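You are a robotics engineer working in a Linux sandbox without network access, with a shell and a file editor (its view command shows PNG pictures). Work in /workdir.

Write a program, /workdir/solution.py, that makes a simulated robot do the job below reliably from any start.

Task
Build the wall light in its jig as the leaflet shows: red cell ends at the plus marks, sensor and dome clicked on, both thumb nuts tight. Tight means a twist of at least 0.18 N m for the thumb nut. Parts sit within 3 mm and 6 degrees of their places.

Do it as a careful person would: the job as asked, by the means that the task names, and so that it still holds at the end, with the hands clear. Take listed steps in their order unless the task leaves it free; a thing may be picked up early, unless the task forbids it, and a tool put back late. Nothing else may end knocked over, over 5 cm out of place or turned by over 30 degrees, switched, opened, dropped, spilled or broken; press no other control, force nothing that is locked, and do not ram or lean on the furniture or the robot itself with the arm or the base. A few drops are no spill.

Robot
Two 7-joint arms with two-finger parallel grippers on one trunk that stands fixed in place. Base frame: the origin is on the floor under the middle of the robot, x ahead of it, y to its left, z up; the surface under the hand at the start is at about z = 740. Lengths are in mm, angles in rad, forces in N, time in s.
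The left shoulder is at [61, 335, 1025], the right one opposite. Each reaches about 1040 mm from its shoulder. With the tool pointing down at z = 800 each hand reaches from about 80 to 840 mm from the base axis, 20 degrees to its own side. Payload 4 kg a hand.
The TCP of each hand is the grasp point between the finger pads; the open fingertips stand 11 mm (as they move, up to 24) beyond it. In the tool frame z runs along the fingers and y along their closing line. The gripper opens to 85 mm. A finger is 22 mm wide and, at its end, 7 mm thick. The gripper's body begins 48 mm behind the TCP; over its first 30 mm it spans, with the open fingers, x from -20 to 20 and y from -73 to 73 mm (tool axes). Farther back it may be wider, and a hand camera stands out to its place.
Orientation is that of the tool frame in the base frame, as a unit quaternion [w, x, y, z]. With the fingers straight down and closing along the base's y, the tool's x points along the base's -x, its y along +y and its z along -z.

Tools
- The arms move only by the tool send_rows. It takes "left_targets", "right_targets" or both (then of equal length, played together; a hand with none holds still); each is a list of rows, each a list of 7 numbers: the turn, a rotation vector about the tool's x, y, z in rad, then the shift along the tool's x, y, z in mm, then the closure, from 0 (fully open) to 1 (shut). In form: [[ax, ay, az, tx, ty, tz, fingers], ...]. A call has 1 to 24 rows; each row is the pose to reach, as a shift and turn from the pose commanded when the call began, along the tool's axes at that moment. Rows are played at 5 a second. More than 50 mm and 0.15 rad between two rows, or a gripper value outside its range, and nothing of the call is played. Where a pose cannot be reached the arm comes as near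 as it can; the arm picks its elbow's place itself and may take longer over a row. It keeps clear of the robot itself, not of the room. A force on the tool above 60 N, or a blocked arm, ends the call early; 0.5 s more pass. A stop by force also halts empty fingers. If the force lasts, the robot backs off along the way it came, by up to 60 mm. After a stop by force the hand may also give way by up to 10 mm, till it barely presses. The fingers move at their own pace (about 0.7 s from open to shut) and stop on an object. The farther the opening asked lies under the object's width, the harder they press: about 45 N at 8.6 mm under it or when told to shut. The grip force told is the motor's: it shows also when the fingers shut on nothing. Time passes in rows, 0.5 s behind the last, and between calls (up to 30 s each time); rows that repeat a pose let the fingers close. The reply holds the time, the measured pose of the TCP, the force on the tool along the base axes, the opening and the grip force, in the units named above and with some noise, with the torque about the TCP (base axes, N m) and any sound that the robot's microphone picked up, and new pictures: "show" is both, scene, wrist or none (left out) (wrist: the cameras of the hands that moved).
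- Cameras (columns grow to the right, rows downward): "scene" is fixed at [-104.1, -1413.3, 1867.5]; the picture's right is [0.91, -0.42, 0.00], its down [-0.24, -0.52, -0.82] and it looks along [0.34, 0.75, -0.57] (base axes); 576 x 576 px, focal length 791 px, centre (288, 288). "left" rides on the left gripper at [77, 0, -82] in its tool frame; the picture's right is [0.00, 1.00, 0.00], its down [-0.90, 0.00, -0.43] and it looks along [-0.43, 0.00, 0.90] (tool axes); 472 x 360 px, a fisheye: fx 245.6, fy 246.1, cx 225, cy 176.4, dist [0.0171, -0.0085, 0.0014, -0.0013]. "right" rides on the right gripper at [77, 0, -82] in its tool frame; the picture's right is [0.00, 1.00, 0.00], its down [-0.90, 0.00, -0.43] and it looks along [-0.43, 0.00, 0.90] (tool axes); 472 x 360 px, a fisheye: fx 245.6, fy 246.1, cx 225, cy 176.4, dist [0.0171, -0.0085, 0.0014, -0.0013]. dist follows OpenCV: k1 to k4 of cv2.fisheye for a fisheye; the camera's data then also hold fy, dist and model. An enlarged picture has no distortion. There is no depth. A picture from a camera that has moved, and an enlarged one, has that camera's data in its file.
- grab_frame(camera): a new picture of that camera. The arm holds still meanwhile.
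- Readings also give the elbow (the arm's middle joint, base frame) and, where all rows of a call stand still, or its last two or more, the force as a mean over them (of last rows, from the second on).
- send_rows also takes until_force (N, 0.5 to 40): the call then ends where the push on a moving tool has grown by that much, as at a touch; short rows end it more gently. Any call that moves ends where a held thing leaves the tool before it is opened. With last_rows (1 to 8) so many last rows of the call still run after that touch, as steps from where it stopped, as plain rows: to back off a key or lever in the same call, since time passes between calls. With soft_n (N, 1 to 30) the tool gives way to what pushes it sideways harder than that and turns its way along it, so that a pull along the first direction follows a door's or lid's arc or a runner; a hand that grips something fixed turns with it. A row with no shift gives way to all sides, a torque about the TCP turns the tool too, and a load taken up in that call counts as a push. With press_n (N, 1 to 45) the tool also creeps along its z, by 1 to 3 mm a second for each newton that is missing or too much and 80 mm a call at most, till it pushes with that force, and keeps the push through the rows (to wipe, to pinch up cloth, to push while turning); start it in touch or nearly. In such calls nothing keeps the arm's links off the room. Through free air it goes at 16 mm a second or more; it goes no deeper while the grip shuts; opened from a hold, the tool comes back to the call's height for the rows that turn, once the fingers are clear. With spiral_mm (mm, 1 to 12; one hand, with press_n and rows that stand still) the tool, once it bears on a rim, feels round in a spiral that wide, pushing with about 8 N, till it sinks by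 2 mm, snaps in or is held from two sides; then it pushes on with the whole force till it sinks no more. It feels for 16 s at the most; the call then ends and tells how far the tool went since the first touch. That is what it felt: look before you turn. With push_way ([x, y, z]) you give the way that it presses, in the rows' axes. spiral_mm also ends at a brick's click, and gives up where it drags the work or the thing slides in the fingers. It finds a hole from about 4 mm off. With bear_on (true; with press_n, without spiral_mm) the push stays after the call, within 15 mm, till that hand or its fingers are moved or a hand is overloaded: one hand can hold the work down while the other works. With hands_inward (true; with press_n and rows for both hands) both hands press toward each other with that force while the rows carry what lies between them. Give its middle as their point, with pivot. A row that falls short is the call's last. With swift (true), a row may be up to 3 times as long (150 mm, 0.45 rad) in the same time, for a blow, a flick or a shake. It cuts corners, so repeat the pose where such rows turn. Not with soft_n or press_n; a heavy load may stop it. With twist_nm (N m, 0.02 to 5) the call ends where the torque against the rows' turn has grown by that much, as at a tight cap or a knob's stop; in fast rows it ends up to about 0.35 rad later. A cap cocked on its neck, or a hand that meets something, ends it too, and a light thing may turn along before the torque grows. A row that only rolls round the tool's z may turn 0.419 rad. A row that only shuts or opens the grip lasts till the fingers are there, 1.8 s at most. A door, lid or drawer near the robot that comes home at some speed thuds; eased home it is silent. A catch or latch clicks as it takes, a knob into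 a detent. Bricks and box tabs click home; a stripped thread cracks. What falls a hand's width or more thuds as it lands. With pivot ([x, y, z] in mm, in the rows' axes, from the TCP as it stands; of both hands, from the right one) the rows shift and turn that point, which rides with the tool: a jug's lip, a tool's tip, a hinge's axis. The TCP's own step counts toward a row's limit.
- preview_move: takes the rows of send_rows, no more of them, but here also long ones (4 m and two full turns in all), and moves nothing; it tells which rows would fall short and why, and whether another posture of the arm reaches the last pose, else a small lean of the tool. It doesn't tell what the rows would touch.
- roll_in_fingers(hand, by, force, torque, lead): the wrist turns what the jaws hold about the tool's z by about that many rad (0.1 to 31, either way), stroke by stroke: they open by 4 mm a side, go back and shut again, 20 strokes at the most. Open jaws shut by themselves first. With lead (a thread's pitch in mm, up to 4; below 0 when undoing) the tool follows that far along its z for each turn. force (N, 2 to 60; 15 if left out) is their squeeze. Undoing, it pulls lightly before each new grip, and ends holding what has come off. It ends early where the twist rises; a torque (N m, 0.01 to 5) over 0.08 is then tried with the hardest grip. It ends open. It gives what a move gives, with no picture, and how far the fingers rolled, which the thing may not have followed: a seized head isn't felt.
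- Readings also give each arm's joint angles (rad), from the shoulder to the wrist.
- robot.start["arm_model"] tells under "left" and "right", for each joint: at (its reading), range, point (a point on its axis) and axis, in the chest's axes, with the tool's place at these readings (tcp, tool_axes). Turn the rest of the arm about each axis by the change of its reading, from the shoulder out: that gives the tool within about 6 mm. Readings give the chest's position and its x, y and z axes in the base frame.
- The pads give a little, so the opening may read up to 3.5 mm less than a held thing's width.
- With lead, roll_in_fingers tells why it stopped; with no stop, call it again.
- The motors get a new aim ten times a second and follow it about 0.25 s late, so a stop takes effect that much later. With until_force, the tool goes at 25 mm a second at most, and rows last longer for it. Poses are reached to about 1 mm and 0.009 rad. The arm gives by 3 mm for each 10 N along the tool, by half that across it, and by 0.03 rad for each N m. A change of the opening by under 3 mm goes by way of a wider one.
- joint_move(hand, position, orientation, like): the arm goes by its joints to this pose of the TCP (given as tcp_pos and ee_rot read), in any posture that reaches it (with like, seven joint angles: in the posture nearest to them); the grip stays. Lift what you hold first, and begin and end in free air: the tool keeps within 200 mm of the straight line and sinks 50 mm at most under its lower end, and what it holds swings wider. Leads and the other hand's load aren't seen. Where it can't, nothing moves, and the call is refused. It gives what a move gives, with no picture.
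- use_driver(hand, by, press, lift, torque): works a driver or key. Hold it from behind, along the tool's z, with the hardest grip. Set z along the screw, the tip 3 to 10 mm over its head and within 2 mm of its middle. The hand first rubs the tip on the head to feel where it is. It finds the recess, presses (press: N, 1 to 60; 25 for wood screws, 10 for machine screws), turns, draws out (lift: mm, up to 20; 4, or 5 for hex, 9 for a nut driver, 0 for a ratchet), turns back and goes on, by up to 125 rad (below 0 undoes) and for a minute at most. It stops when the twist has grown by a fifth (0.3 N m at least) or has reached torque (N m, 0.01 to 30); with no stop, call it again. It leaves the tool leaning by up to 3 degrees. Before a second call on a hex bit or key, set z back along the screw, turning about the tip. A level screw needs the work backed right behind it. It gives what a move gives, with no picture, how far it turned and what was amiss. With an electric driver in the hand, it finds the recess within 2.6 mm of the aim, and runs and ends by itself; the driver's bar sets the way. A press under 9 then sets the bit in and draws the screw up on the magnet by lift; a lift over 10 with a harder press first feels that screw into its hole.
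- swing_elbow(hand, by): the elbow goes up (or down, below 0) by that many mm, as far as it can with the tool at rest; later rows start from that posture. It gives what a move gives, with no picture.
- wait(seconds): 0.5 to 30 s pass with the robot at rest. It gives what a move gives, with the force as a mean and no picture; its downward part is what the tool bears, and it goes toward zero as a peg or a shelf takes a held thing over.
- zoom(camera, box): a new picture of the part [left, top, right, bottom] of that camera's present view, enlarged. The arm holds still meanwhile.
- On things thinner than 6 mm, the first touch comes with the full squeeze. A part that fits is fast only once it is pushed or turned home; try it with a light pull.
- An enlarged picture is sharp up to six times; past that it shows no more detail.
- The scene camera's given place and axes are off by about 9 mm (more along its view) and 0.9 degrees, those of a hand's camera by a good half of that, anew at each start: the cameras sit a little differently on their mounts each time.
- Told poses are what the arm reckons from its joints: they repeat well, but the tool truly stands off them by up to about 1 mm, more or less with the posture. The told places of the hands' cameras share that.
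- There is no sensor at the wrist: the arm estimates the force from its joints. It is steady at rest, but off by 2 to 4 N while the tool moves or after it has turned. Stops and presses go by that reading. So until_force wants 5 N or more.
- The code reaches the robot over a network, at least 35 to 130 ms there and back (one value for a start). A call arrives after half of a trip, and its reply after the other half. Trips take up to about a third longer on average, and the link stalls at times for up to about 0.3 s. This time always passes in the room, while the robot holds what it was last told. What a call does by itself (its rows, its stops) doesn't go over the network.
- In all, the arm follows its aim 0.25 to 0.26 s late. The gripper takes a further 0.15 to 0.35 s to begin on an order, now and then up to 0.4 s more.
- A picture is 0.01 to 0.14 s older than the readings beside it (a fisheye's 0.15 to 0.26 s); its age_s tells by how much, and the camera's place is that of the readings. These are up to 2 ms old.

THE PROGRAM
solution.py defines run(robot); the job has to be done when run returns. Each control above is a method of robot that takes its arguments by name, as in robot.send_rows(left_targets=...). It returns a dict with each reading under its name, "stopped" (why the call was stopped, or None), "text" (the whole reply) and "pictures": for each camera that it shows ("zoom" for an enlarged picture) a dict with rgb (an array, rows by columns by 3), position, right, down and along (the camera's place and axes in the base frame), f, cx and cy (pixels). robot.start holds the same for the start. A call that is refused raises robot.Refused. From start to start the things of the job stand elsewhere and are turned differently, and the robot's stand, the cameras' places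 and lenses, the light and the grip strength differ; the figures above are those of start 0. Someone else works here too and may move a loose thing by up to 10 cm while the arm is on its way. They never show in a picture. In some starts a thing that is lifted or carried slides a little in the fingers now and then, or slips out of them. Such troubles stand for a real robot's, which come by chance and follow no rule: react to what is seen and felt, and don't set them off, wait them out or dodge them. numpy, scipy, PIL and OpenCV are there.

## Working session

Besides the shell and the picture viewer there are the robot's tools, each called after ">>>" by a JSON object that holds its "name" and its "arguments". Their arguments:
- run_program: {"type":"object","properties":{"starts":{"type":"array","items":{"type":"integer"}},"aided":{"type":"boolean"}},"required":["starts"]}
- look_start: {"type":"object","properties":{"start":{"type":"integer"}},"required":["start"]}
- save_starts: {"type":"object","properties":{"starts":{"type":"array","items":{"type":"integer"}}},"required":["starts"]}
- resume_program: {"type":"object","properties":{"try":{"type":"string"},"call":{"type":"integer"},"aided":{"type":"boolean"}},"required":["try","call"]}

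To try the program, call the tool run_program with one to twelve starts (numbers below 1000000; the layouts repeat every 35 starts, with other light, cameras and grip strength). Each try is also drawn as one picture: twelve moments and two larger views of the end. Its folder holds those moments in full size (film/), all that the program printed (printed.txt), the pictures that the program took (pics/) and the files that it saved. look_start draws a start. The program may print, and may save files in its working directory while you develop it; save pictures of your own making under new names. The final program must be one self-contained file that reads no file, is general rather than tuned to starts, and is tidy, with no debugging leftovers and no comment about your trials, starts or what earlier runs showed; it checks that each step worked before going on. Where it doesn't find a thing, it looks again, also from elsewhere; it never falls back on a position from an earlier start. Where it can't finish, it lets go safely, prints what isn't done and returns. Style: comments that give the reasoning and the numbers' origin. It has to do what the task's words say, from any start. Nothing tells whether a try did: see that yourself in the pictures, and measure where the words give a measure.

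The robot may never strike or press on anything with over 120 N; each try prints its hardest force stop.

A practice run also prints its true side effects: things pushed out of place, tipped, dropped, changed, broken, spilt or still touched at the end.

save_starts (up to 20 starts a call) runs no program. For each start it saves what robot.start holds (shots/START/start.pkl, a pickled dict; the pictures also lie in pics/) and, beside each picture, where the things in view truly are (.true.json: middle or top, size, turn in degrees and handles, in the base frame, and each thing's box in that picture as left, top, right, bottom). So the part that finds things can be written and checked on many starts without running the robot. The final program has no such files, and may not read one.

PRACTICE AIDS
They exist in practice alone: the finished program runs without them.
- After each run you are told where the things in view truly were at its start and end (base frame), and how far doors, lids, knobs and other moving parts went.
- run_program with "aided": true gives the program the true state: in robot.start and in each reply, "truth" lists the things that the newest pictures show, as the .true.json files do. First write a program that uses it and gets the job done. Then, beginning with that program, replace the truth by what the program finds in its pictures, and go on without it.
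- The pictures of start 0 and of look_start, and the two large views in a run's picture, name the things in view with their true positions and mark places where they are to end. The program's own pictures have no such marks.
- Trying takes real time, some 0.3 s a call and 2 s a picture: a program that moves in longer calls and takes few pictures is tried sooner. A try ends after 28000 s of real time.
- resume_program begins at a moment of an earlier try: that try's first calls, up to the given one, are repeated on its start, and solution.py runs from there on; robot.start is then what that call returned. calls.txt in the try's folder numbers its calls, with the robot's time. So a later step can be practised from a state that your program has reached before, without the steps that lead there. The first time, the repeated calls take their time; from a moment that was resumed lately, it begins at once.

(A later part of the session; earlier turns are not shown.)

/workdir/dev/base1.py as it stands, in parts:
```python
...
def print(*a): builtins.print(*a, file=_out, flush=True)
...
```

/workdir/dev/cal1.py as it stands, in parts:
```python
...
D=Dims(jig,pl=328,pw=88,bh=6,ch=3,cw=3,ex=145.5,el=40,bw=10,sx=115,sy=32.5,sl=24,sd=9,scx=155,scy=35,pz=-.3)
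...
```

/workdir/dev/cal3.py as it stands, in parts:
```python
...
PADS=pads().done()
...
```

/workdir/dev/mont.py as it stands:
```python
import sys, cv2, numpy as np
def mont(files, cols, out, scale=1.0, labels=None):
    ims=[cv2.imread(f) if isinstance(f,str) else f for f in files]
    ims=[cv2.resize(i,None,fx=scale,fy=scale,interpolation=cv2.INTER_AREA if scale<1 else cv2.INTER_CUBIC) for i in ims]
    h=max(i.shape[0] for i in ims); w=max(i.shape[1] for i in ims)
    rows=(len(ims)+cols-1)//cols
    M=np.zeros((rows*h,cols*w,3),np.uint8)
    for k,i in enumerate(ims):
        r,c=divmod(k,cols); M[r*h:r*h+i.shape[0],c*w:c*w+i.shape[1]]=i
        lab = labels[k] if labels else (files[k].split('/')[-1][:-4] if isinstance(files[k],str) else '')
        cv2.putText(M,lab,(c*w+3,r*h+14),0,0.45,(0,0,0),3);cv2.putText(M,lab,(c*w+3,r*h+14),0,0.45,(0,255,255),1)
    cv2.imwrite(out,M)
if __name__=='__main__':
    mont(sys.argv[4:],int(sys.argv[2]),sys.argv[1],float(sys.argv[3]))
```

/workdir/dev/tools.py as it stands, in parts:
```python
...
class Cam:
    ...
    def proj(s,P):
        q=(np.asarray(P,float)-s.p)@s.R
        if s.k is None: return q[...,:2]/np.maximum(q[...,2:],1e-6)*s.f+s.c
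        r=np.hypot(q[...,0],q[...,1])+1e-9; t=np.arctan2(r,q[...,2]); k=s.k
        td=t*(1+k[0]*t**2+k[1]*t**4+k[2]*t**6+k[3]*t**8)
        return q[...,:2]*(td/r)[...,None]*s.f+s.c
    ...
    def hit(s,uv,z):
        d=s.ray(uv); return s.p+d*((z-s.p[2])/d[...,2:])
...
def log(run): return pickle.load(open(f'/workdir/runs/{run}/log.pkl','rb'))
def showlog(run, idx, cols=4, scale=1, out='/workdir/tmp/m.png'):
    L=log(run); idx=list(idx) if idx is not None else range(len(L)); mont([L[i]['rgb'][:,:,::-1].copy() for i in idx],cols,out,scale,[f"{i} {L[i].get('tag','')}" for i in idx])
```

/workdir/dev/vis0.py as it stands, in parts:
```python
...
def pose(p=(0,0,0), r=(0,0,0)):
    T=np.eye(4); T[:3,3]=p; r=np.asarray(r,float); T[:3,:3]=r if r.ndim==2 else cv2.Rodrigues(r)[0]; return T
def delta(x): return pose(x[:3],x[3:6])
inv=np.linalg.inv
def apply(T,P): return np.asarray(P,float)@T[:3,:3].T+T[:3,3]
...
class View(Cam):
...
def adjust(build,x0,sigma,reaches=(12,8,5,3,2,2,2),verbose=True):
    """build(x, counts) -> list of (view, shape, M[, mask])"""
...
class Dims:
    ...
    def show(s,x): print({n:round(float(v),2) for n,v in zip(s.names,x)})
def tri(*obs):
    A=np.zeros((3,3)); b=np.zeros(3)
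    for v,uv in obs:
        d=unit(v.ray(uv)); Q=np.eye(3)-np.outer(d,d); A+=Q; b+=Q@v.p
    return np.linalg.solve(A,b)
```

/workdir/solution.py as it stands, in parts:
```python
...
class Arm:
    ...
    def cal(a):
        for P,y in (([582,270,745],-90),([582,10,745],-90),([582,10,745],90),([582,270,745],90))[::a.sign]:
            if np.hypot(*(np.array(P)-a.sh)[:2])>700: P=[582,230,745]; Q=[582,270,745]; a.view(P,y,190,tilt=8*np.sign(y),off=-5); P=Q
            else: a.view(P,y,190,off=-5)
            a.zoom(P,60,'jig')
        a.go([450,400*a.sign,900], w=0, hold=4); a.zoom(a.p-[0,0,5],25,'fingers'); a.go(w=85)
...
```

>>> {"name": "run_program", "arguments": {"starts": [3], "aided": true}}

```text
start 3: the program ran to its end; ended at 236 s after 126 calls; force stops 0; side effects: wl sensor is still touched; picture: runs/007_start3/film.png
truly, at the start (base frame, mm): back case middle [688.0, 304.0, 771.0], turned -89.0 degrees; light hood middle [683.0, -25.0, 761.0], turned -90.0 degrees; lamp strip middle [765.0, 240.0, 755.0], turned -90.0 degrees; lithium cell middle [591.0, 550.0, 749.0], turned -10.0 degrees; lithium cell middle [394.0, 284.0, 749.0], turned -121.0 degrees; lithium cell middle [504.0, 209.0, 749.0], turned -86.0 degrees; driver board middle [775.0, 564.0, 749.0], turned 156.0 degrees; reflector cup middle [331.0, -200.0, 748.0], turned -149.0 degrees; reflector cup middle [758.0, -26.0, 748.0], turned 31.0 degrees; reflector cup middle [618.0, -155.0, 748.0], turned -30.0 degrees; reflector cup middle [451.0, 119.0, 748.0], turned -64.0 degrees; reflector cup middle [742.0, -105.0, 748.0], turned -19.0 degrees; reflector cup middle [507.0, 67.0, 748.0], turned 46.0 degrees; triple lens middle [501.0, -123.0, 745.0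], turned -166.0 degrees; triple lens middle [493.0, -302.0, 745.0], turned -21.0 degrees; sensor block middle [489.0, 558.0, 749.0], turned 92.0 degrees
truly, at the end (base frame, mm): back case middle [688.0, 304.0, 771.0], turned -89.0 degrees; light hood middle [683.0, -25.0, 761.0], turned -90.0 degrees; lamp strip middle [765.0, 240.0, 755.0], turned -90.0 degrees; lithium cell middle [591.0, 550.0, 749.0], turned -10.0 degrees; lithium cell middle [394.0, 284.0, 749.0], turned -121.0 degrees; lithium cell middle [504.0, 209.0, 749.0], turned -86.0 degrees; reflector cup middle [331.0, -200.0, 748.0], turned -149.0 degrees; reflector cup middle [758.0, -26.0, 748.0], turned 31.0 degrees; reflector cup middle [650.0, -231.0, 748.0], turned -11.0 degrees; reflector cup middle [451.0, 119.0, 748.0], turned -64.0 degrees; reflector cup middle [742.0, -105.0, 748.0], turned -19.0 degrees; reflector cup middle [507.0, 67.0, 748.0], turned 46.0 degrees; triple lens middle [504.0, -135.0, 745.0], turned -166.0 degrees; triple lens middle [493.0, -302.0, 745.0], turned -21.0 degrees; sensor block middle [450.0, 299.0, 1033.0], turned -90.0 degrees; sensor dome middle [420.0, -112.0, 749.0], turned -167.0 degrees
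```

```bash
cd /workdir; d=$(ls -d runs/*start3 | tail -1); echo $d; grep -v "^  zoom" $d/out.txt | sed 's/ real.*//; s/err \(\[[^]]*\]\) \[[^]]*\]/err \1/' | tail -42 | cut -c1-400; python3 -c "
import sys; sys.path.insert(0,'dev')
from tools import *
r='$d'[5:]; L=log(r); I=[i for i,d in enumerate(L) if d['tag'] not in ('jig','fingers')]
showlog(r,I[:16]); showlog(r,I[16:],5,0.8,out='tmp/m2.png')
print({t['name']:t['size'] for d in L for t in d['truth']})"
```

```text
runs/007_start3
right go [582.   -0.5 841. ] yaw 90 err [ 0.   -0.34  0.03] q [ 0.45   0.929 -0.248  1.089  0.216  1.147  0.881] F [ 1.  -2.7 -1.3] w 85.3 0.0 t 113.9
right go [582.   20.5 841. ] yaw -90 err [0.   0.44 0.23] q [ 0.785  0.96   0.461  1.049 -0.401  1.21  -1.932] F [-2.8 -2.3 -0.4] w 85.3 0.1 t 120.4
    ['right hand out of reach, approached as far as the arm can: row 5 (row 5: joint 4 at its end (1 is at the shoulder); short by 10.0 mm and 0.0 rad)']
right go [582.  227.  841.5] yaw -90 err [ -0.7  -10.2   -0.29] q [ 0.78   1.377  0.417  0.045 -0.504  1.625 -2.344] F [ 0.4 -2.6 -0.7] w 85.3 0.0 t 123.1
right go [ 450. -400.  900.] yaw -90 err [-1.4 -9.8  1.1] q [ 0.035  0.428  0.469  1.88  -0.387  0.965 -0.934] F [ 0.8 -1.8 -0.3] w 0.0 24.9 t 128.6
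right go [ 450. -400.  900.] yaw -90 err [-1.4 -9.8  1.1] q [ 0.033  0.428  0.469  1.88  -0.387  0.965 -0.934] F [ 0.4 -1.5 -0.5] w 85.3 0.0 t 130.6
right go [683.  -56.6 859.8] yaw 90 err [-1.5  -9.93  0.78] q [ 0.325  1.072 -0.257  0.705  0.234  1.381  1.073] F [-1.4 -2.5  0.2] w 85.3 0.0 t 137.1
right go [639.5 -25.  819.9] yaw 180 err [-1.48 -9.8   0.86] q [ 0.401  0.841 -0.314  1.499  0.881  0.621  1.887] F [-2.2 -1.9  0.7] w 85.3 0.2 t 141.3
right go [ 639.5 -130.   819.9] yaw 180 err [ -1.68 -10.1    0.56] q [ 0.225  0.752 -0.278  1.695  0.909  0.45   1.969] F [-1.8 -0.8  3.7] w 85.3 0.0 t 143.1
right go [ 651.4 -130.   859.8] yaw 0 err [-1.33 -9.6   0.38] q [ 0.387  0.894  0.168  1.072 -0.133  1.183 -0.232] F [ 0.7 -2.8 -2.3] w 85.3 0.0 t 150.1
right go [ 618.  -216.7  825.3] yaw 90 err [-1.1  -9.64  1.04] q [ 0.072  0.827 -0.211  1.354  0.195  0.972  1.244] F [ 1.3 -1.8 -0.5] w 85.3 0.1 t 153.7
right go [ 578.7 -155.   792.2] yaw 180 err [-0.73 -9.7   0.79] q [ 0.103  0.764 -0.398  1.759  0.782  0.534  2.121] F [-1.6 -2.8  1.3] w 85.3 0.0 t 157.6
right go [ 501.  -184.7  822.3] yaw 90 err [-1.2  -9.84  0.34] q [ 0.162  0.646 -0.202  1.766  0.182  0.747  1.112] F [ 1.7 -2.4  0.8] w 85.3 0.1 t 161.6
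right go [494.2 -84.3 789.2] yaw 100 err [ -1.28 -10.07   0.09] q [ 0.613  0.812 -0.051  1.566  0.347  0.913  0.86 ] F [ 1.1 -2.1  1. ] w 85.3 0.1 t 163.6
right go [ 776.4 -141.   794.3] yaw 180 err [ -0.43 -10.5    1.93] q [ 0.152  0.995 -0.311  1.29   0.895  0.511  2.162] F [-3.  -2.3  0.7] w 85.3 0.1 t 167.6
right go [ 799.  -142.   816.6] yaw 194 err [ -1.17 -10.29   1.64] q [ 0.082  1.239 -0.653  0.595  0.66   1.213  2.943] F [-1.7 -0.1 -0.4] w 45.2 0.1 t 169.3
right go [ 804.  -142.   766.6] yaw 194 err [-1.07 -9.89  0.94] q [ 0.086  1.307 -0.632  0.6    0.672  1.138  2.936] F [ 1.  -0.1  1.7] w 45.2 0.0 t 172.2
right go [ 804.  -142.   766.6] yaw 194 err [-0.97 -9.89  1.24] q [ 0.086  1.307 -0.632  0.6    0.672  1.138  2.936] F [-0.6  0.2  0.9] w 25.2 42.9 t 174.4
right go [ 784.  -142.   856.6] yaw 194 err [-1.57 -9.99  1.44] q [ 0.07   1.154 -0.649  0.668  0.641  1.232  2.916] F [ 0.1 -0.9  1.2] w 25.2 43.0 t 176.0
right go [ 520. -150.  950.] yaw 90 err [-1.  -9.8  0.3] q [ 0.138  0.538 -0.347  1.489  0.197  1.152  1.051] F [ 0.6 -2.3 -1.6] w 25.2 42.6 t 179.8
right go [520.  40. 900.] yaw 90 err [ -1.1 -10.   -0.7] q [-0.572  1.777 -1.286  1.7   -0.449  0.499  2.304] F [ 2.1 -0.8  0.9] w 25.2 42.5 t 183.3
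left go [519.   84.3 997. ] yaw 90 err [-0.28  0.08  0.15] q [-0.026  0.482 -0.328  1.56  -0.422  1.023 -1.623] F [ 2.   2.6 -1.2] w 20.1 44.2 t 190.1
left go [ 519.   -23.4 1009.1] yaw 90 err [-0.98  0.32  0.  ] q [ 0.607  0.684 -0.101  0.995  0.063  1.461 -2.269] F [ 0.3 -0.2 -0.5] w 20.1 43.9 t 192.1
left go [ 450.  300. 1050.] yaw 90 err [ 0.6 -0.8 -0.8] q [ 0.061  0.209 -0.019  1.611  0.005  1.321 -1.651] F [0.5 2.9 0.4] w 20.1 43.6 t 195.2
right go [ 520. -150.  950.] yaw 90 err [-1.4 -9.2 -0.7] q [ 0.143  0.536 -0.339  1.492  0.192  1.145  1.056] F [ 0.8 -1.3  0.1] w 25.2 42.3 t 199.0
right go [ 420. -100.  830.] yaw 90 err [ 0.  -9.6  0.1] q [ 0.335  0.583 -0.305  1.887  0.262  0.71   0.78 ] F [ 1.8 -1.  -0.6] w 25.2 42.7 t 201.2
right go [420.  -95.8 767.1] yaw 90 err [-0.2  -9.66  1.14] q [ 0.581  0.759 -0.147  1.803  0.396  0.757  0.562] F [-1.7  0.8  4.9] w 25.2 42.6 t 204.4
right go [420.  -95.8 767.1] yaw 90 err [ -0.4  -10.46   0.34] q [ 0.579  0.759 -0.147  1.806  0.396  0.754  0.562] F [1.5 0.5 1.6] w 50.3 0.1 t 206.4
right go [ 420. -100.  830.] yaw 90 err [-0.3 -9.8  0.2] q [ 0.545  0.637 -0.188  1.777  0.356  0.901  0.62 ] F [-1.2  0.   3. ] w 50.0 0.1 t 207.6
right go [ 501. -123.  800.] yaw 14 err [-1.2 -9.6  0. ] q [ 0.457  0.707  0.054  1.709 -0.047  0.728 -0.131] F [ 1.5  0.2 -1.4] w 50.0 0.0 t 211.2
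    ["stopped in row 8 (right hand): the force on the tool changed by as much as was asked; the commanded pose now lies on the row's line, as far along as the tool got"]
STOP stopped in row 8 (right hand): the force on the tool changed by as much as was asked; the commanded pose now lies on the row's line, as far along as the tool got
right go [ 501. -123.  760.] yaw 14 err [ -1.1 -10.    4.2] q [ 0.452  0.773  0.049  1.728 -0.052  0.642 -0.127] F [0.  0.1 2.9] w 50.3 0.1 t 213.6
right go [ 499.9 -133.   765.7] yaw 14 err [ 0.3  0.3 -0.2] q [ 0.452  0.771  0.049  1.726 -0.051  0.646 -0.127] F [0.4 0.2 3.3] w 50.3 0.1 t 214.9
right go [ 499.9 -133.   765.7] yaw 14 err [0.4 1.8 1.6] q [ 0.452  0.768  0.049  1.726 -0.056  0.648 -0.131] F [-0.7  0.4  5.2] w 26.5 0.6 t 216.9
right go [ 501. -123.  840.] yaw 14 err [-0.5  0.1 -0.3] q [ 0.478  0.646  0.059  1.662 -0.044  0.836 -0.161] F [0.3 1.1 1.8] w 26.5 0.0 t 218.3
right go [ 520. -150.  950.] yaw 90 err [ 0.1 -1.   0. ] q [ 0.176  0.534 -0.307  1.485  0.173  1.138  1.054] F [-0.8 -0.5  2.7] w 26.5 0.1 t 221.1
right go [520.  40. 900.] yaw 90 err [ 0.6 -0.6 -0.3] q [-0.541  1.759 -1.262  1.686 -0.534  0.515  2.377] F [-0.8 -0.9  2.7] w 26.5 0.0 t 224.5
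left go [520.6  93.7 997.5] yaw 90 err [ 0.18 -0.51 -0.1 ] q [ 0.063  0.463 -0.166  1.566 -0.506  1.058 -1.543] F [ 2.3  1.7 -0.4] w 20.1 44.4 t 226.6
left go [ 520.6  -14.  1009.6] yaw 90 err [ 0.48  0.63 -0.65] q [ 0.653  0.672  0.028  1.011 -0.016  1.457 -2.204] F [-0.2  0.6  0.7] w 20.1 43.9 t 229.3
left go [ 450.  300. 1050.] yaw 90 err [-0.1 -0.8  0.1] q [ 0.192  0.202  0.145  1.62  -0.03   1.319 -1.618] F [0.9 1.2 0.1] w 20.1 43.7 t 232.4
right go [ 520. -150.  950.] yaw 90 err [-0.7 -0.6 -0.9] q [ 0.194  0.536 -0.281  1.484  0.159  1.141  1.061] F [-0.8  0.6  2.3] w 26.5 0.1 t 236.2
{'back case': [280.0, 54.0, 62.0], 'light hood': [280.0, 54.0, 41.0], 'lamp strip': [269.0, 40.0, 6.0], 'lithium cell': [65.0, 18.0, 18.0], 'driver board': [26.0, 36.0, 18.0], 'reflector cup': [27.0, 27.0, 16.0], 'triple lens': [92.0, 33.0, 11.0], 'sensor block': [20.0, 20.0, 18.0]}
```

```bash
cd /workdir; grep -o "t [0-9.]* real.*\|zoom.*real.*" runs/007_start3/out.txt | sed 's/ real /:/; s/zoom.*:/z:/' | tr '\n' ' '
```

```text
t 3.0:3.3 t 6.4:3.9 z:2.4 t 8.8:2.6 z:1.7 t 15.2:9.1 z:1.7 t 17.5:2.9 z:1.7 t 20.1:2.9 z:2.2 t 21.9:1.8 t 30.8:9.6 z:1.7 t 34.5:4.8 z:2.1 t 38.1:4.4 z:1.6 t 40.0:2.2 z:2.0 t 41.8:1.8 z:1.6 t 45.4:4.1 z:2.5 t 51.9:7.8 z:1.7 t 55.7:4.6 z:1.6 t 57.3:1.5 z:2.1 t 61.3:4.6 z:1.5 t 65.2:3.5 z:2.1 t 71.8:8.3 z:1.4 t 74.0:2.7 z:1.5 t 79.4:5.6 z:2.2 t 81.3:2.2 z:1.6 t 86.9:6.0 z:2.3 t 88.5:1.8 z:1.5 t 92.1:3.6 z:2.1 t 93.8:2.2 z:1.6 t 98.4:5.1 z:2.1 t 100.5:2.2 t 101.5:1.1 t 103.7:3.0 t 105.4:3.2 z:1.9 t 107.3:3.2 t 111.6:7.1 z:2.4 t 113.9:3.9 z:1.5 t 120.4:11.3 z:1.7 t 123.1:5.2 z:1.7 t 128.6:9.9 z:3.3 t 130.6:2.7 t 137.1:11.5 z:2.0 t 141.3:6.8 z:1.6 t 143.1:3.3 z:1.8 t 150.1:12.6 z:1.6 t 153.7:5.6 z:1.9 t 157.6:6.6 z:2.4 t 161.6:6.5 z:1.5 t 163.6:3.1 z:1.8 t 167.6:6.9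 z:2.1 t 169.3:3.1 t 172.2:5.1 t 174.4:4.5 t 176.0:3.7 z:2.0 t 179.8:8.7 t 183.3:9.0 t 190.1:16.4 z:2.2 t 192.1:4.5 z:1.6 t 195.2:7.0 t 199.0:9.2 t 201.2:4.9 t 204.4:7.5 t 206.4:3.6 t 207.6:2.2 t 211.2:6.7 t 213.6:4.3 t 214.9:2.6 t 216.9:3.4 t 218.3:2.9 z:1.9 t 221.1:5.1 t 224.5:6.7 t 226.6:4.0 z:3.3 t 229.3:3.9 z:1.6 t 232.4:5.1 t 236.2:7.2 
```

View /workdir/tmp/m.png

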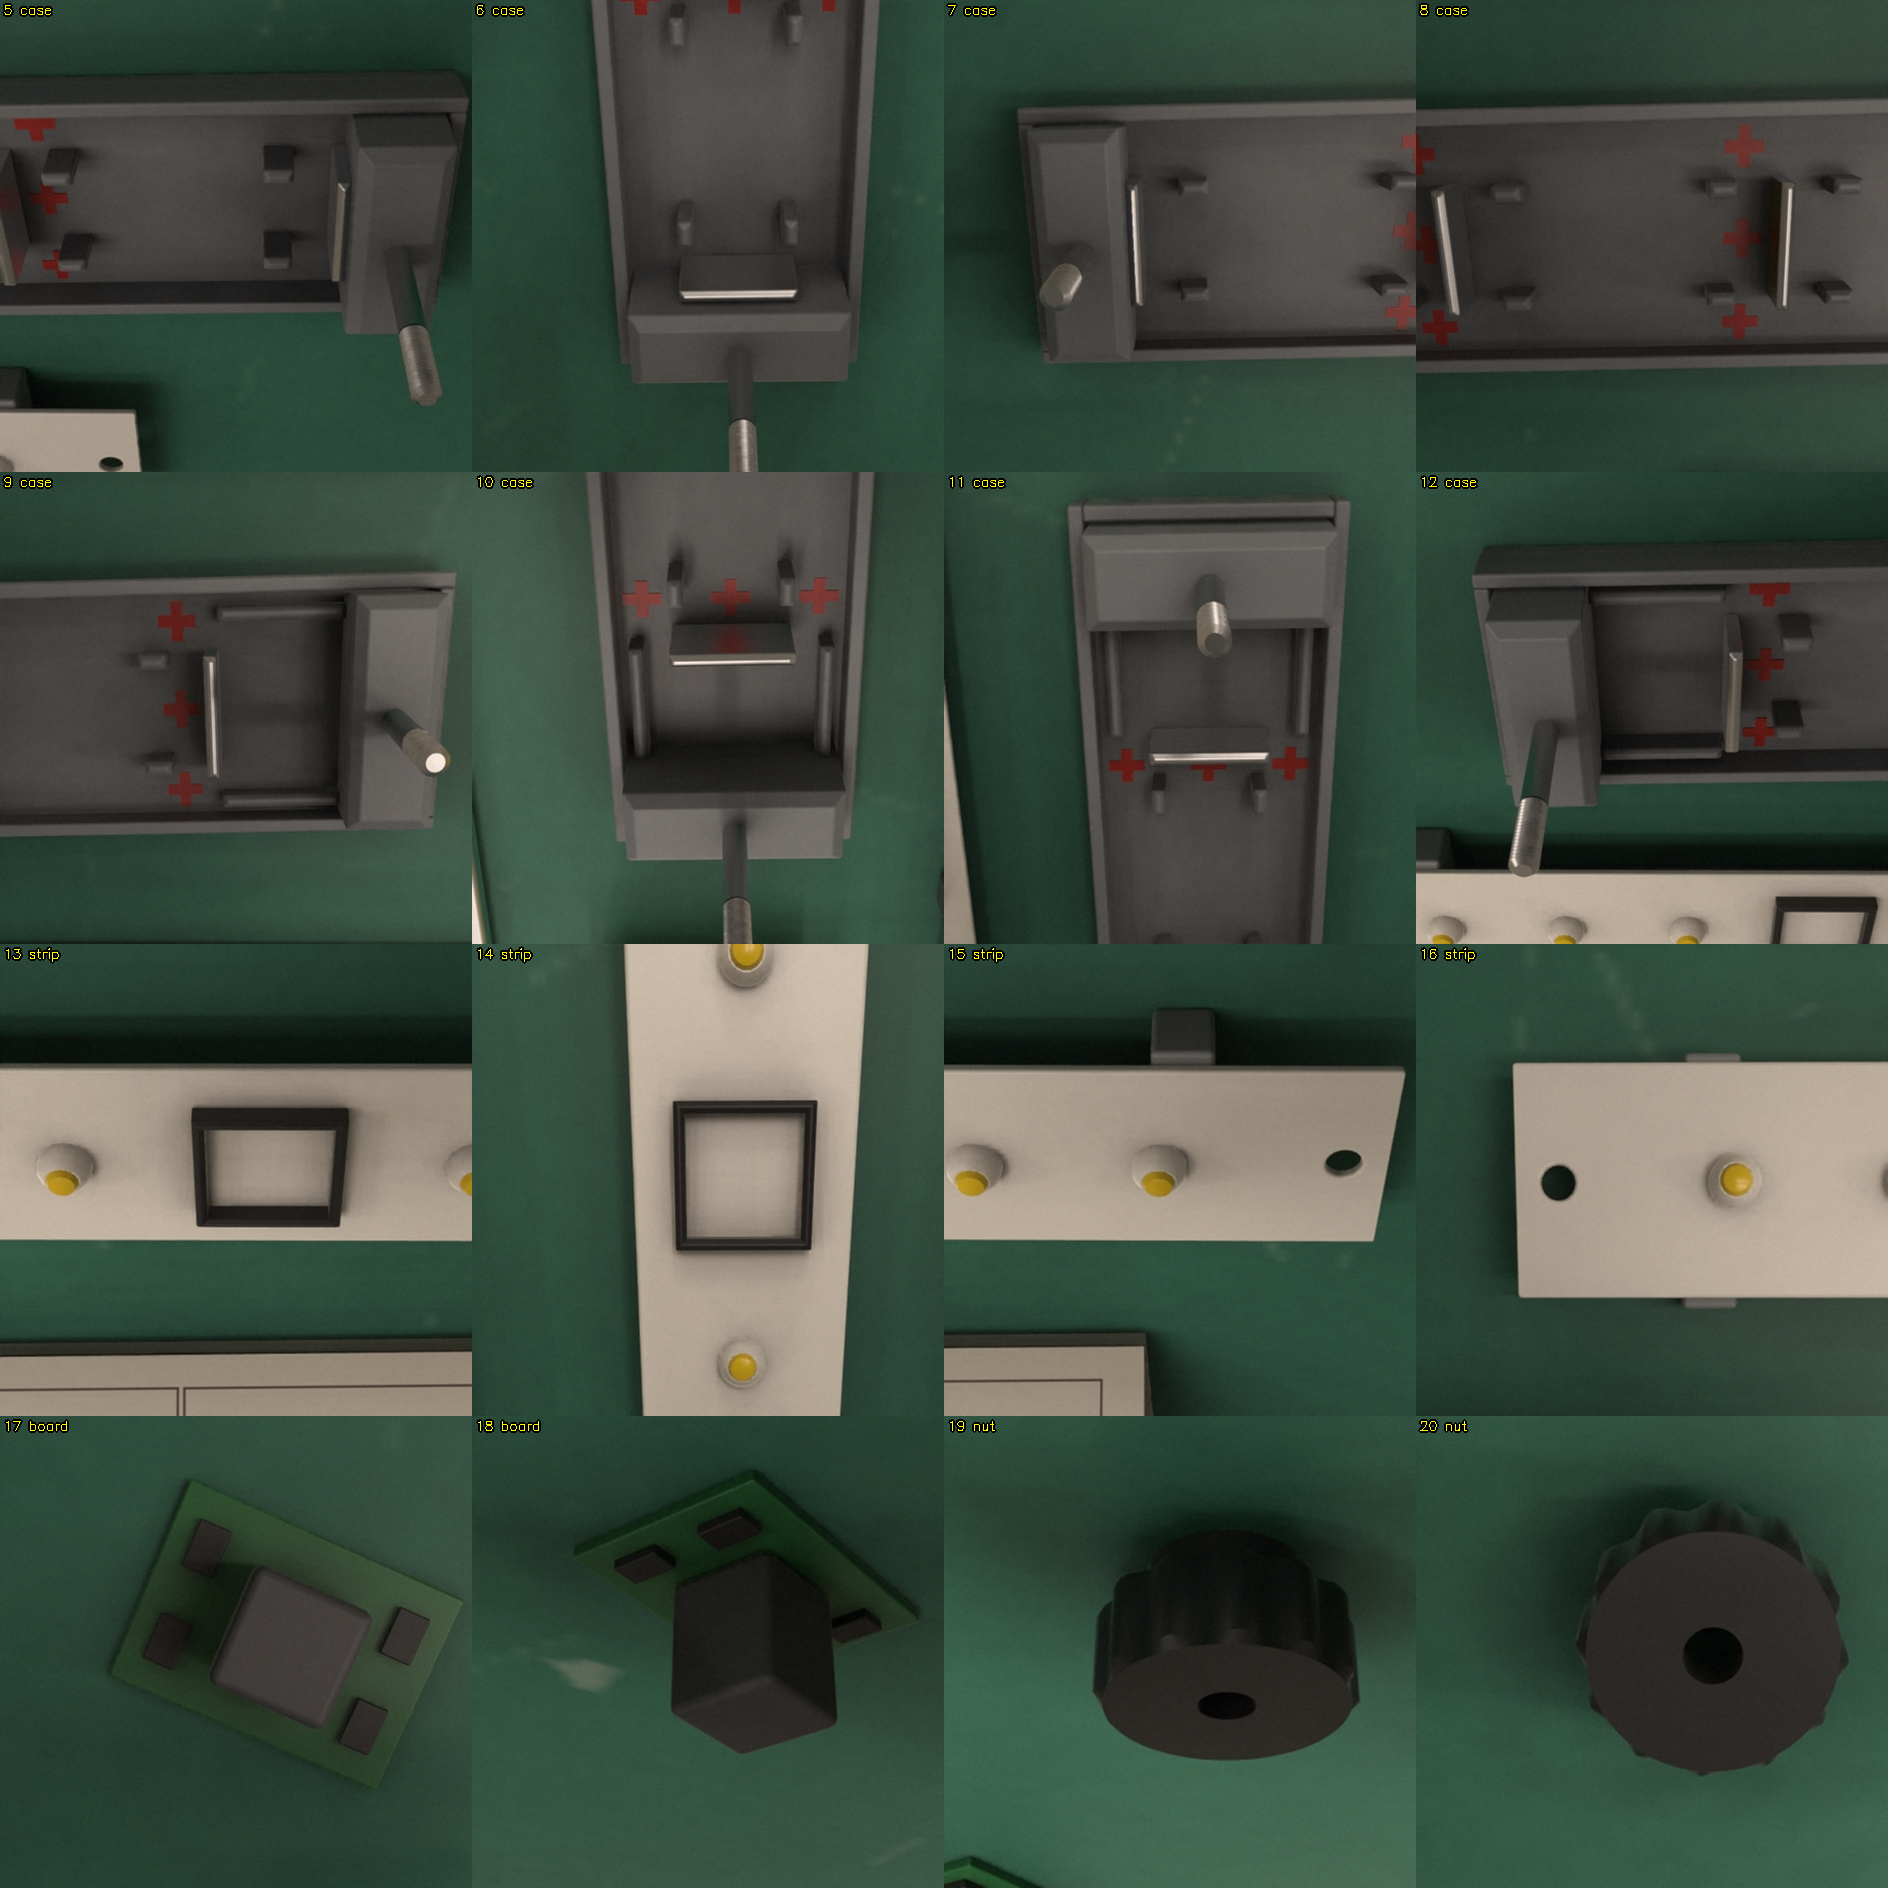

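View /workdir/tmp/m2.png

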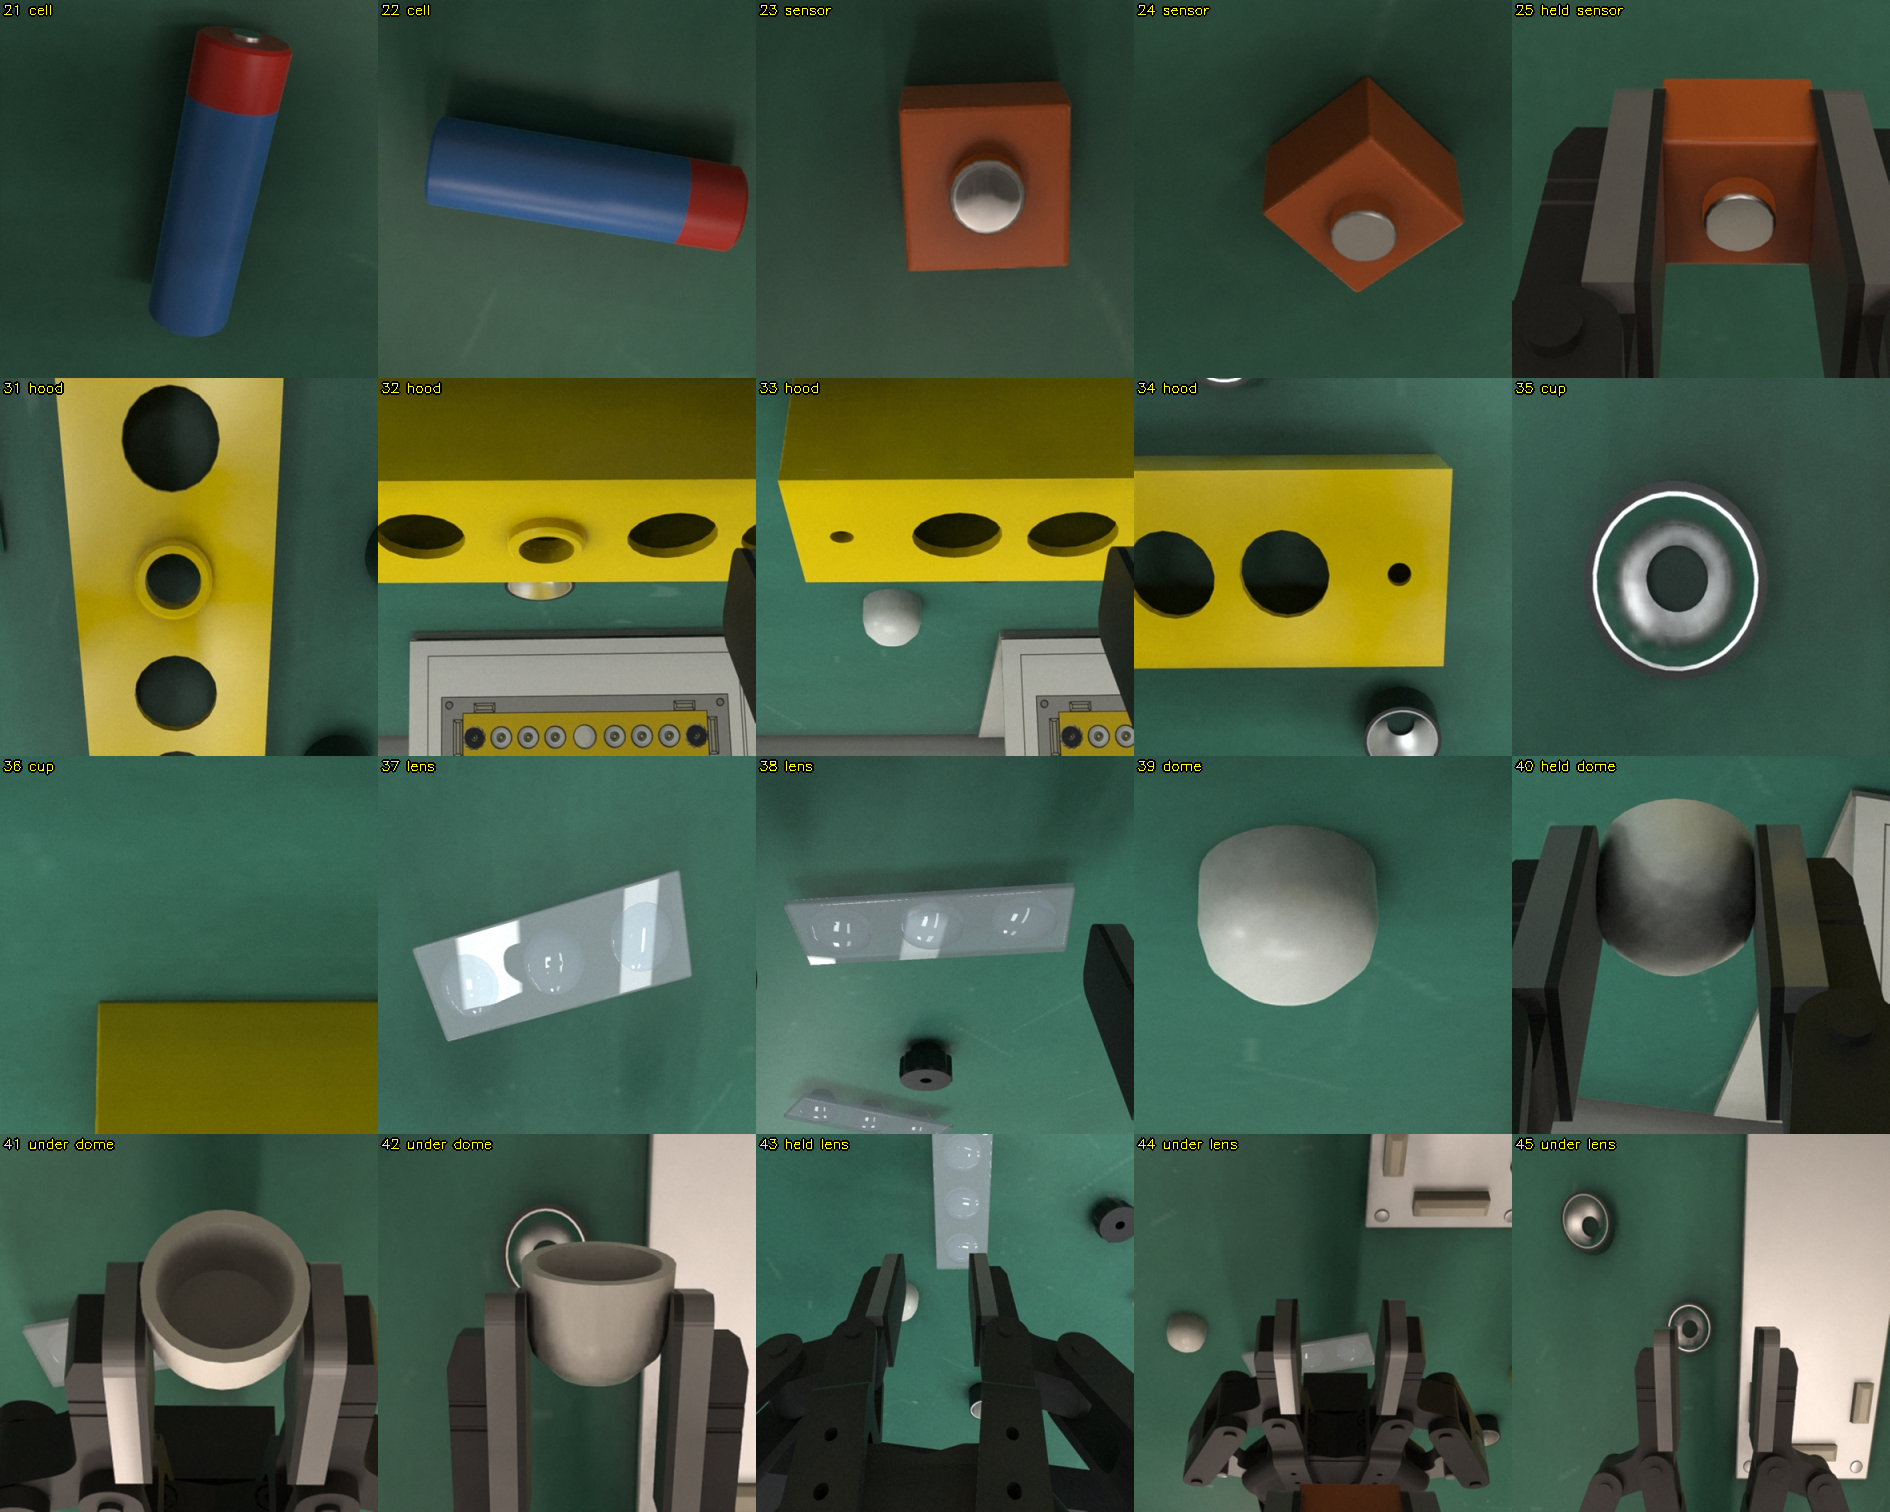

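```bash
cd /workdir/dev; cat > cal4.py <<'EOF'
from cal3 import *
L=log('007_start3'); old=pickle.load(open('../tmp/cal.pkl','rb')); fix={}
d0=np.array([328.5,87.9,7.9,2.95,2.9,145.5,39.8,10.25,114.8,32.7,23.85,8.4,155.6,35.9,-.7])
for side in ('left','right'):
    V=[View(d) for d in L if d['tag']=='jig' and d['side']==side]+[View(d) for d in log('006_start3') if d['tag']=='jig' and d['side']==side and d['q'][5]>0.2]
    M0=np.mean([inv(pose(v.d['tp'],v.d['tR']))@v.T for v in V],0)
    vf=View([d for d in L if d['tag']=='fingers' and d['side']==side][-1])
    def build(x):
        sh=D(x[12:]); T=pose([582,140,745],[0,0,np.pi/2])@delta(x[:6])
        return [(v,sh,inv(v.T@delta(x[6:12]))@T) for v in V]+[(vf,PADS,inv(M0@delta(x[6:12])))]*3
    x0=np.r_[np.zeros(6),old['3',side],d0]; s6=[9,9,9,.02,.02,.02]
    x=adjust(build,x0,np.r_[9,9,9,1e-4,1e-4,.02,s6,0*d0],(12,8,6,4,3))
    x=adjust(build,x,np.r_[9,9,9,1e-4,1e-4,.02,s6,0*d0+.5],(3,3,2,2))
    print(side,x[:6],x[6:12]); D.show(x[12:]); fix[side]=x[6:12]
pickle.dump(fix,open('../tmp/fix3.pkl','wb'))
EOF
python3 cal4.py; cat > tri1.py <<'EOF'
from vis0 import *
L=log('007_start3'); fix=pickle.load(open('../tmp/fix3.pkl','rb'))
V=[View(d,fix[d['side']]) for d in L]
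def T3(T,name,*o):
    ob=[(V[5+(u//472)+4*(v//472)],(u%472,v%472)) for u,v in o]
    P=tri(*ob); print(name,apply(inv(T),P).round(1), round(max(np.linalg.norm(v.proj(P)-uv) for v,uv in ob),1))
if __name__=='__main__':
    C=pose([688,304,740],[0,0,np.radians(-89)])
    T3(C,'tip',(435,762),(1215,643),(1523,870))
    T3(C,'tip2',(426,397),(1057,292))
    T3(C,'stud foot',(1211,581),(1547,727),(394,719))
    T3(C,'wall top corner',(455,573),(1349,501),(850,838))
    T3(C,'wall top corner2',(1068,505),(1474,575),(618,841))
    T3(C,'post top in',(360,610),(1320,613))
    T3(C,'post top out',(435,610),(1326,546))
    T3(C,'post sh out',(447,592),(1337,527),(842,858))
    T3(C,'post sh in',(345,596),(1328,627),(845,790))
    T3(C,'contact top',(211,655),(793,658),(1267,755))
    T3(C,'contact top',(213,773),(671,662),(1150,759))
    T3(C,'rail top',(220,612),(827,643),(1303,732))
    T3(C,'lug top',(152,662),(787,595),(1259,800))
    T3(C,'plus',(177,621),(819,595),(1290,763))
    T3(C,'plus',(181,709),(731,596),(1765,664))
    T3(C,'contact -',(342,186),(1137,302),(681,296))
    T3(C,'lug -',(279,175),(1195,291),(685,235))
    for uv in ((1743-1416,145),(1741-1416,238),(1440-1416,328)): print('plus',apply(inv(C),V[8].hit(uv,742.5)))
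    for uv in ((1788-1416,184),(1440-1416,194)): print('contact',apply(inv(C),V[8].hit(uv,757)))
    for uv in ((1720-1416,189),(1847-1416,187),(1507-1416,194)): print('lug',apply(inv(C),V[8].hit(uv,750)))
    S=pose([765,240,752],[0,0,-np.pi/2])
    T3(S,'hole',(1343,1163),(1558,1182)); T3(S,'led',(1158,1187),(1737,1180)); T3(S,'corner',(1374,1240),(1513,1064)); T3(S,'frame',(341,1226),(816,1101)); T3(S,'frame',(341,1226),(811,1249));T3(S,'led',(61,1186),(747,950))
EOF
python3 tri1.py
```

```text
med [0.31, 0.29, 0.96, 0.38, 0.36, 0.59, 0.26, 0.61, 0.48, 0.32, 0.43, 0.08, 0.08, 0.08]
med [0.35, 0.33, 0.41, 0.3, 0.19, 0.61, 0.21, 0.42, 0.43, 0.18, 0.23, 0.07, 0.07, 0.07]
left [-0.236 -0.399 -0.06  -0.     0.     0.   ] [-4.058  0.432  9.645 -0.    -0.011 -0.005]
{'pl': 329.25, 'pw': 88.02, 'bh': 7.89, 'ch': 2.81, 'cw': 2.87, 'ex': 145.54, 'el': 39.74, 'bw': 10.26, 'sx': 114.93, 'sy': 32.67, 'sl': 23.76, 'sd': 8.41, 'scx': 155.75, 'scy': 35.85, 'pz': -1.17}
med [0.58, 0.55, 0.47, 0.86, 0.51, 0.56, 0.72, 0.34, 0.59, 0.26, 0.27, 0.52, 0.59, 0.17, 0.17, 0.17]
med [0.45, 0.53, 0.51, 0.89, 0.47, 0.56, 0.68, 0.27, 0.55, 0.24, 0.28, 0.49, 0.58, 0.14, 0.14, 0.14]
right [ 0.732 -0.453  0.43  -0.     0.001 -0.   ] [ 5.54  -0.436 -6.323 -0.011 -0.002  0.004]
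{'pl': 328.61, 'pw': 88.12, 'bh': 7.84, 'ch': 2.92, 'cw': 2.87, 'ex': 145.55, 'el': 39.7, 'bw': 10.27, 'sx': 114.85, 'sy': 32.65, 'sl': 23.8, 'sd': 8.37, 'scx': 155.71, 'scy': 35.84, 'pz': -0.87}
tip [127.5  -0.5  60.6] 0.5
tip2 [-125.9   -0.7   59.9] 1.3
stud foot [127.9  -0.4  23.4] 3.7
wall top corner [135.    8.8  31.6] 200.2
wall top corner2 [141.5  -7.3   7.4] 175.9
post top in [122.5   1.5  43.2] 124.2
post top out [133.9   1.7  47.4] 131.6
post sh out [133.4   7.8  35.7] 180.4
post sh in [116.6   7.7  34.7] 167.7
contact top [91.   3.7 18.9] 78.5
contact top [90.8 -3.6 24.3] 76.3
rail top [92.6  6.2 17.8] 128.1
lug top [78.9  3.1 14.8] 67.4
plus [83.7  5.7 11.9] 111.3
plus [83.2 -0.5  3.2] 1.8
contact - [-116.4   -3.3   14.6] 68.2
lug - [-104.1   -3.2    9.5] 63.1
plus [13.811 17.884  2.5  ]
plus [13.979 -0.874  2.5  ]
plus [-54.797 -19.784   2.5  ]
contact [21.334 11.419 17.   ]
contact [-46.742  10.855  17.   ]
lug [ 8.66  10.063 10.   ]
lug [34.406  9.963 10.   ]
lug [-34.902   9.915  10.   ]
hole [-126.3   -0.4    1. ] 2.0
led [-95.6  -0.7   7.1] 1.7
corner [-133.8   19.1    0.9] 1.2
frame [  1.5 -11.8  26.7] 78.1
frame [ -9.2 -11.   25. ] 1.5
led [33.9 -0.8  7.4] 1.9
```

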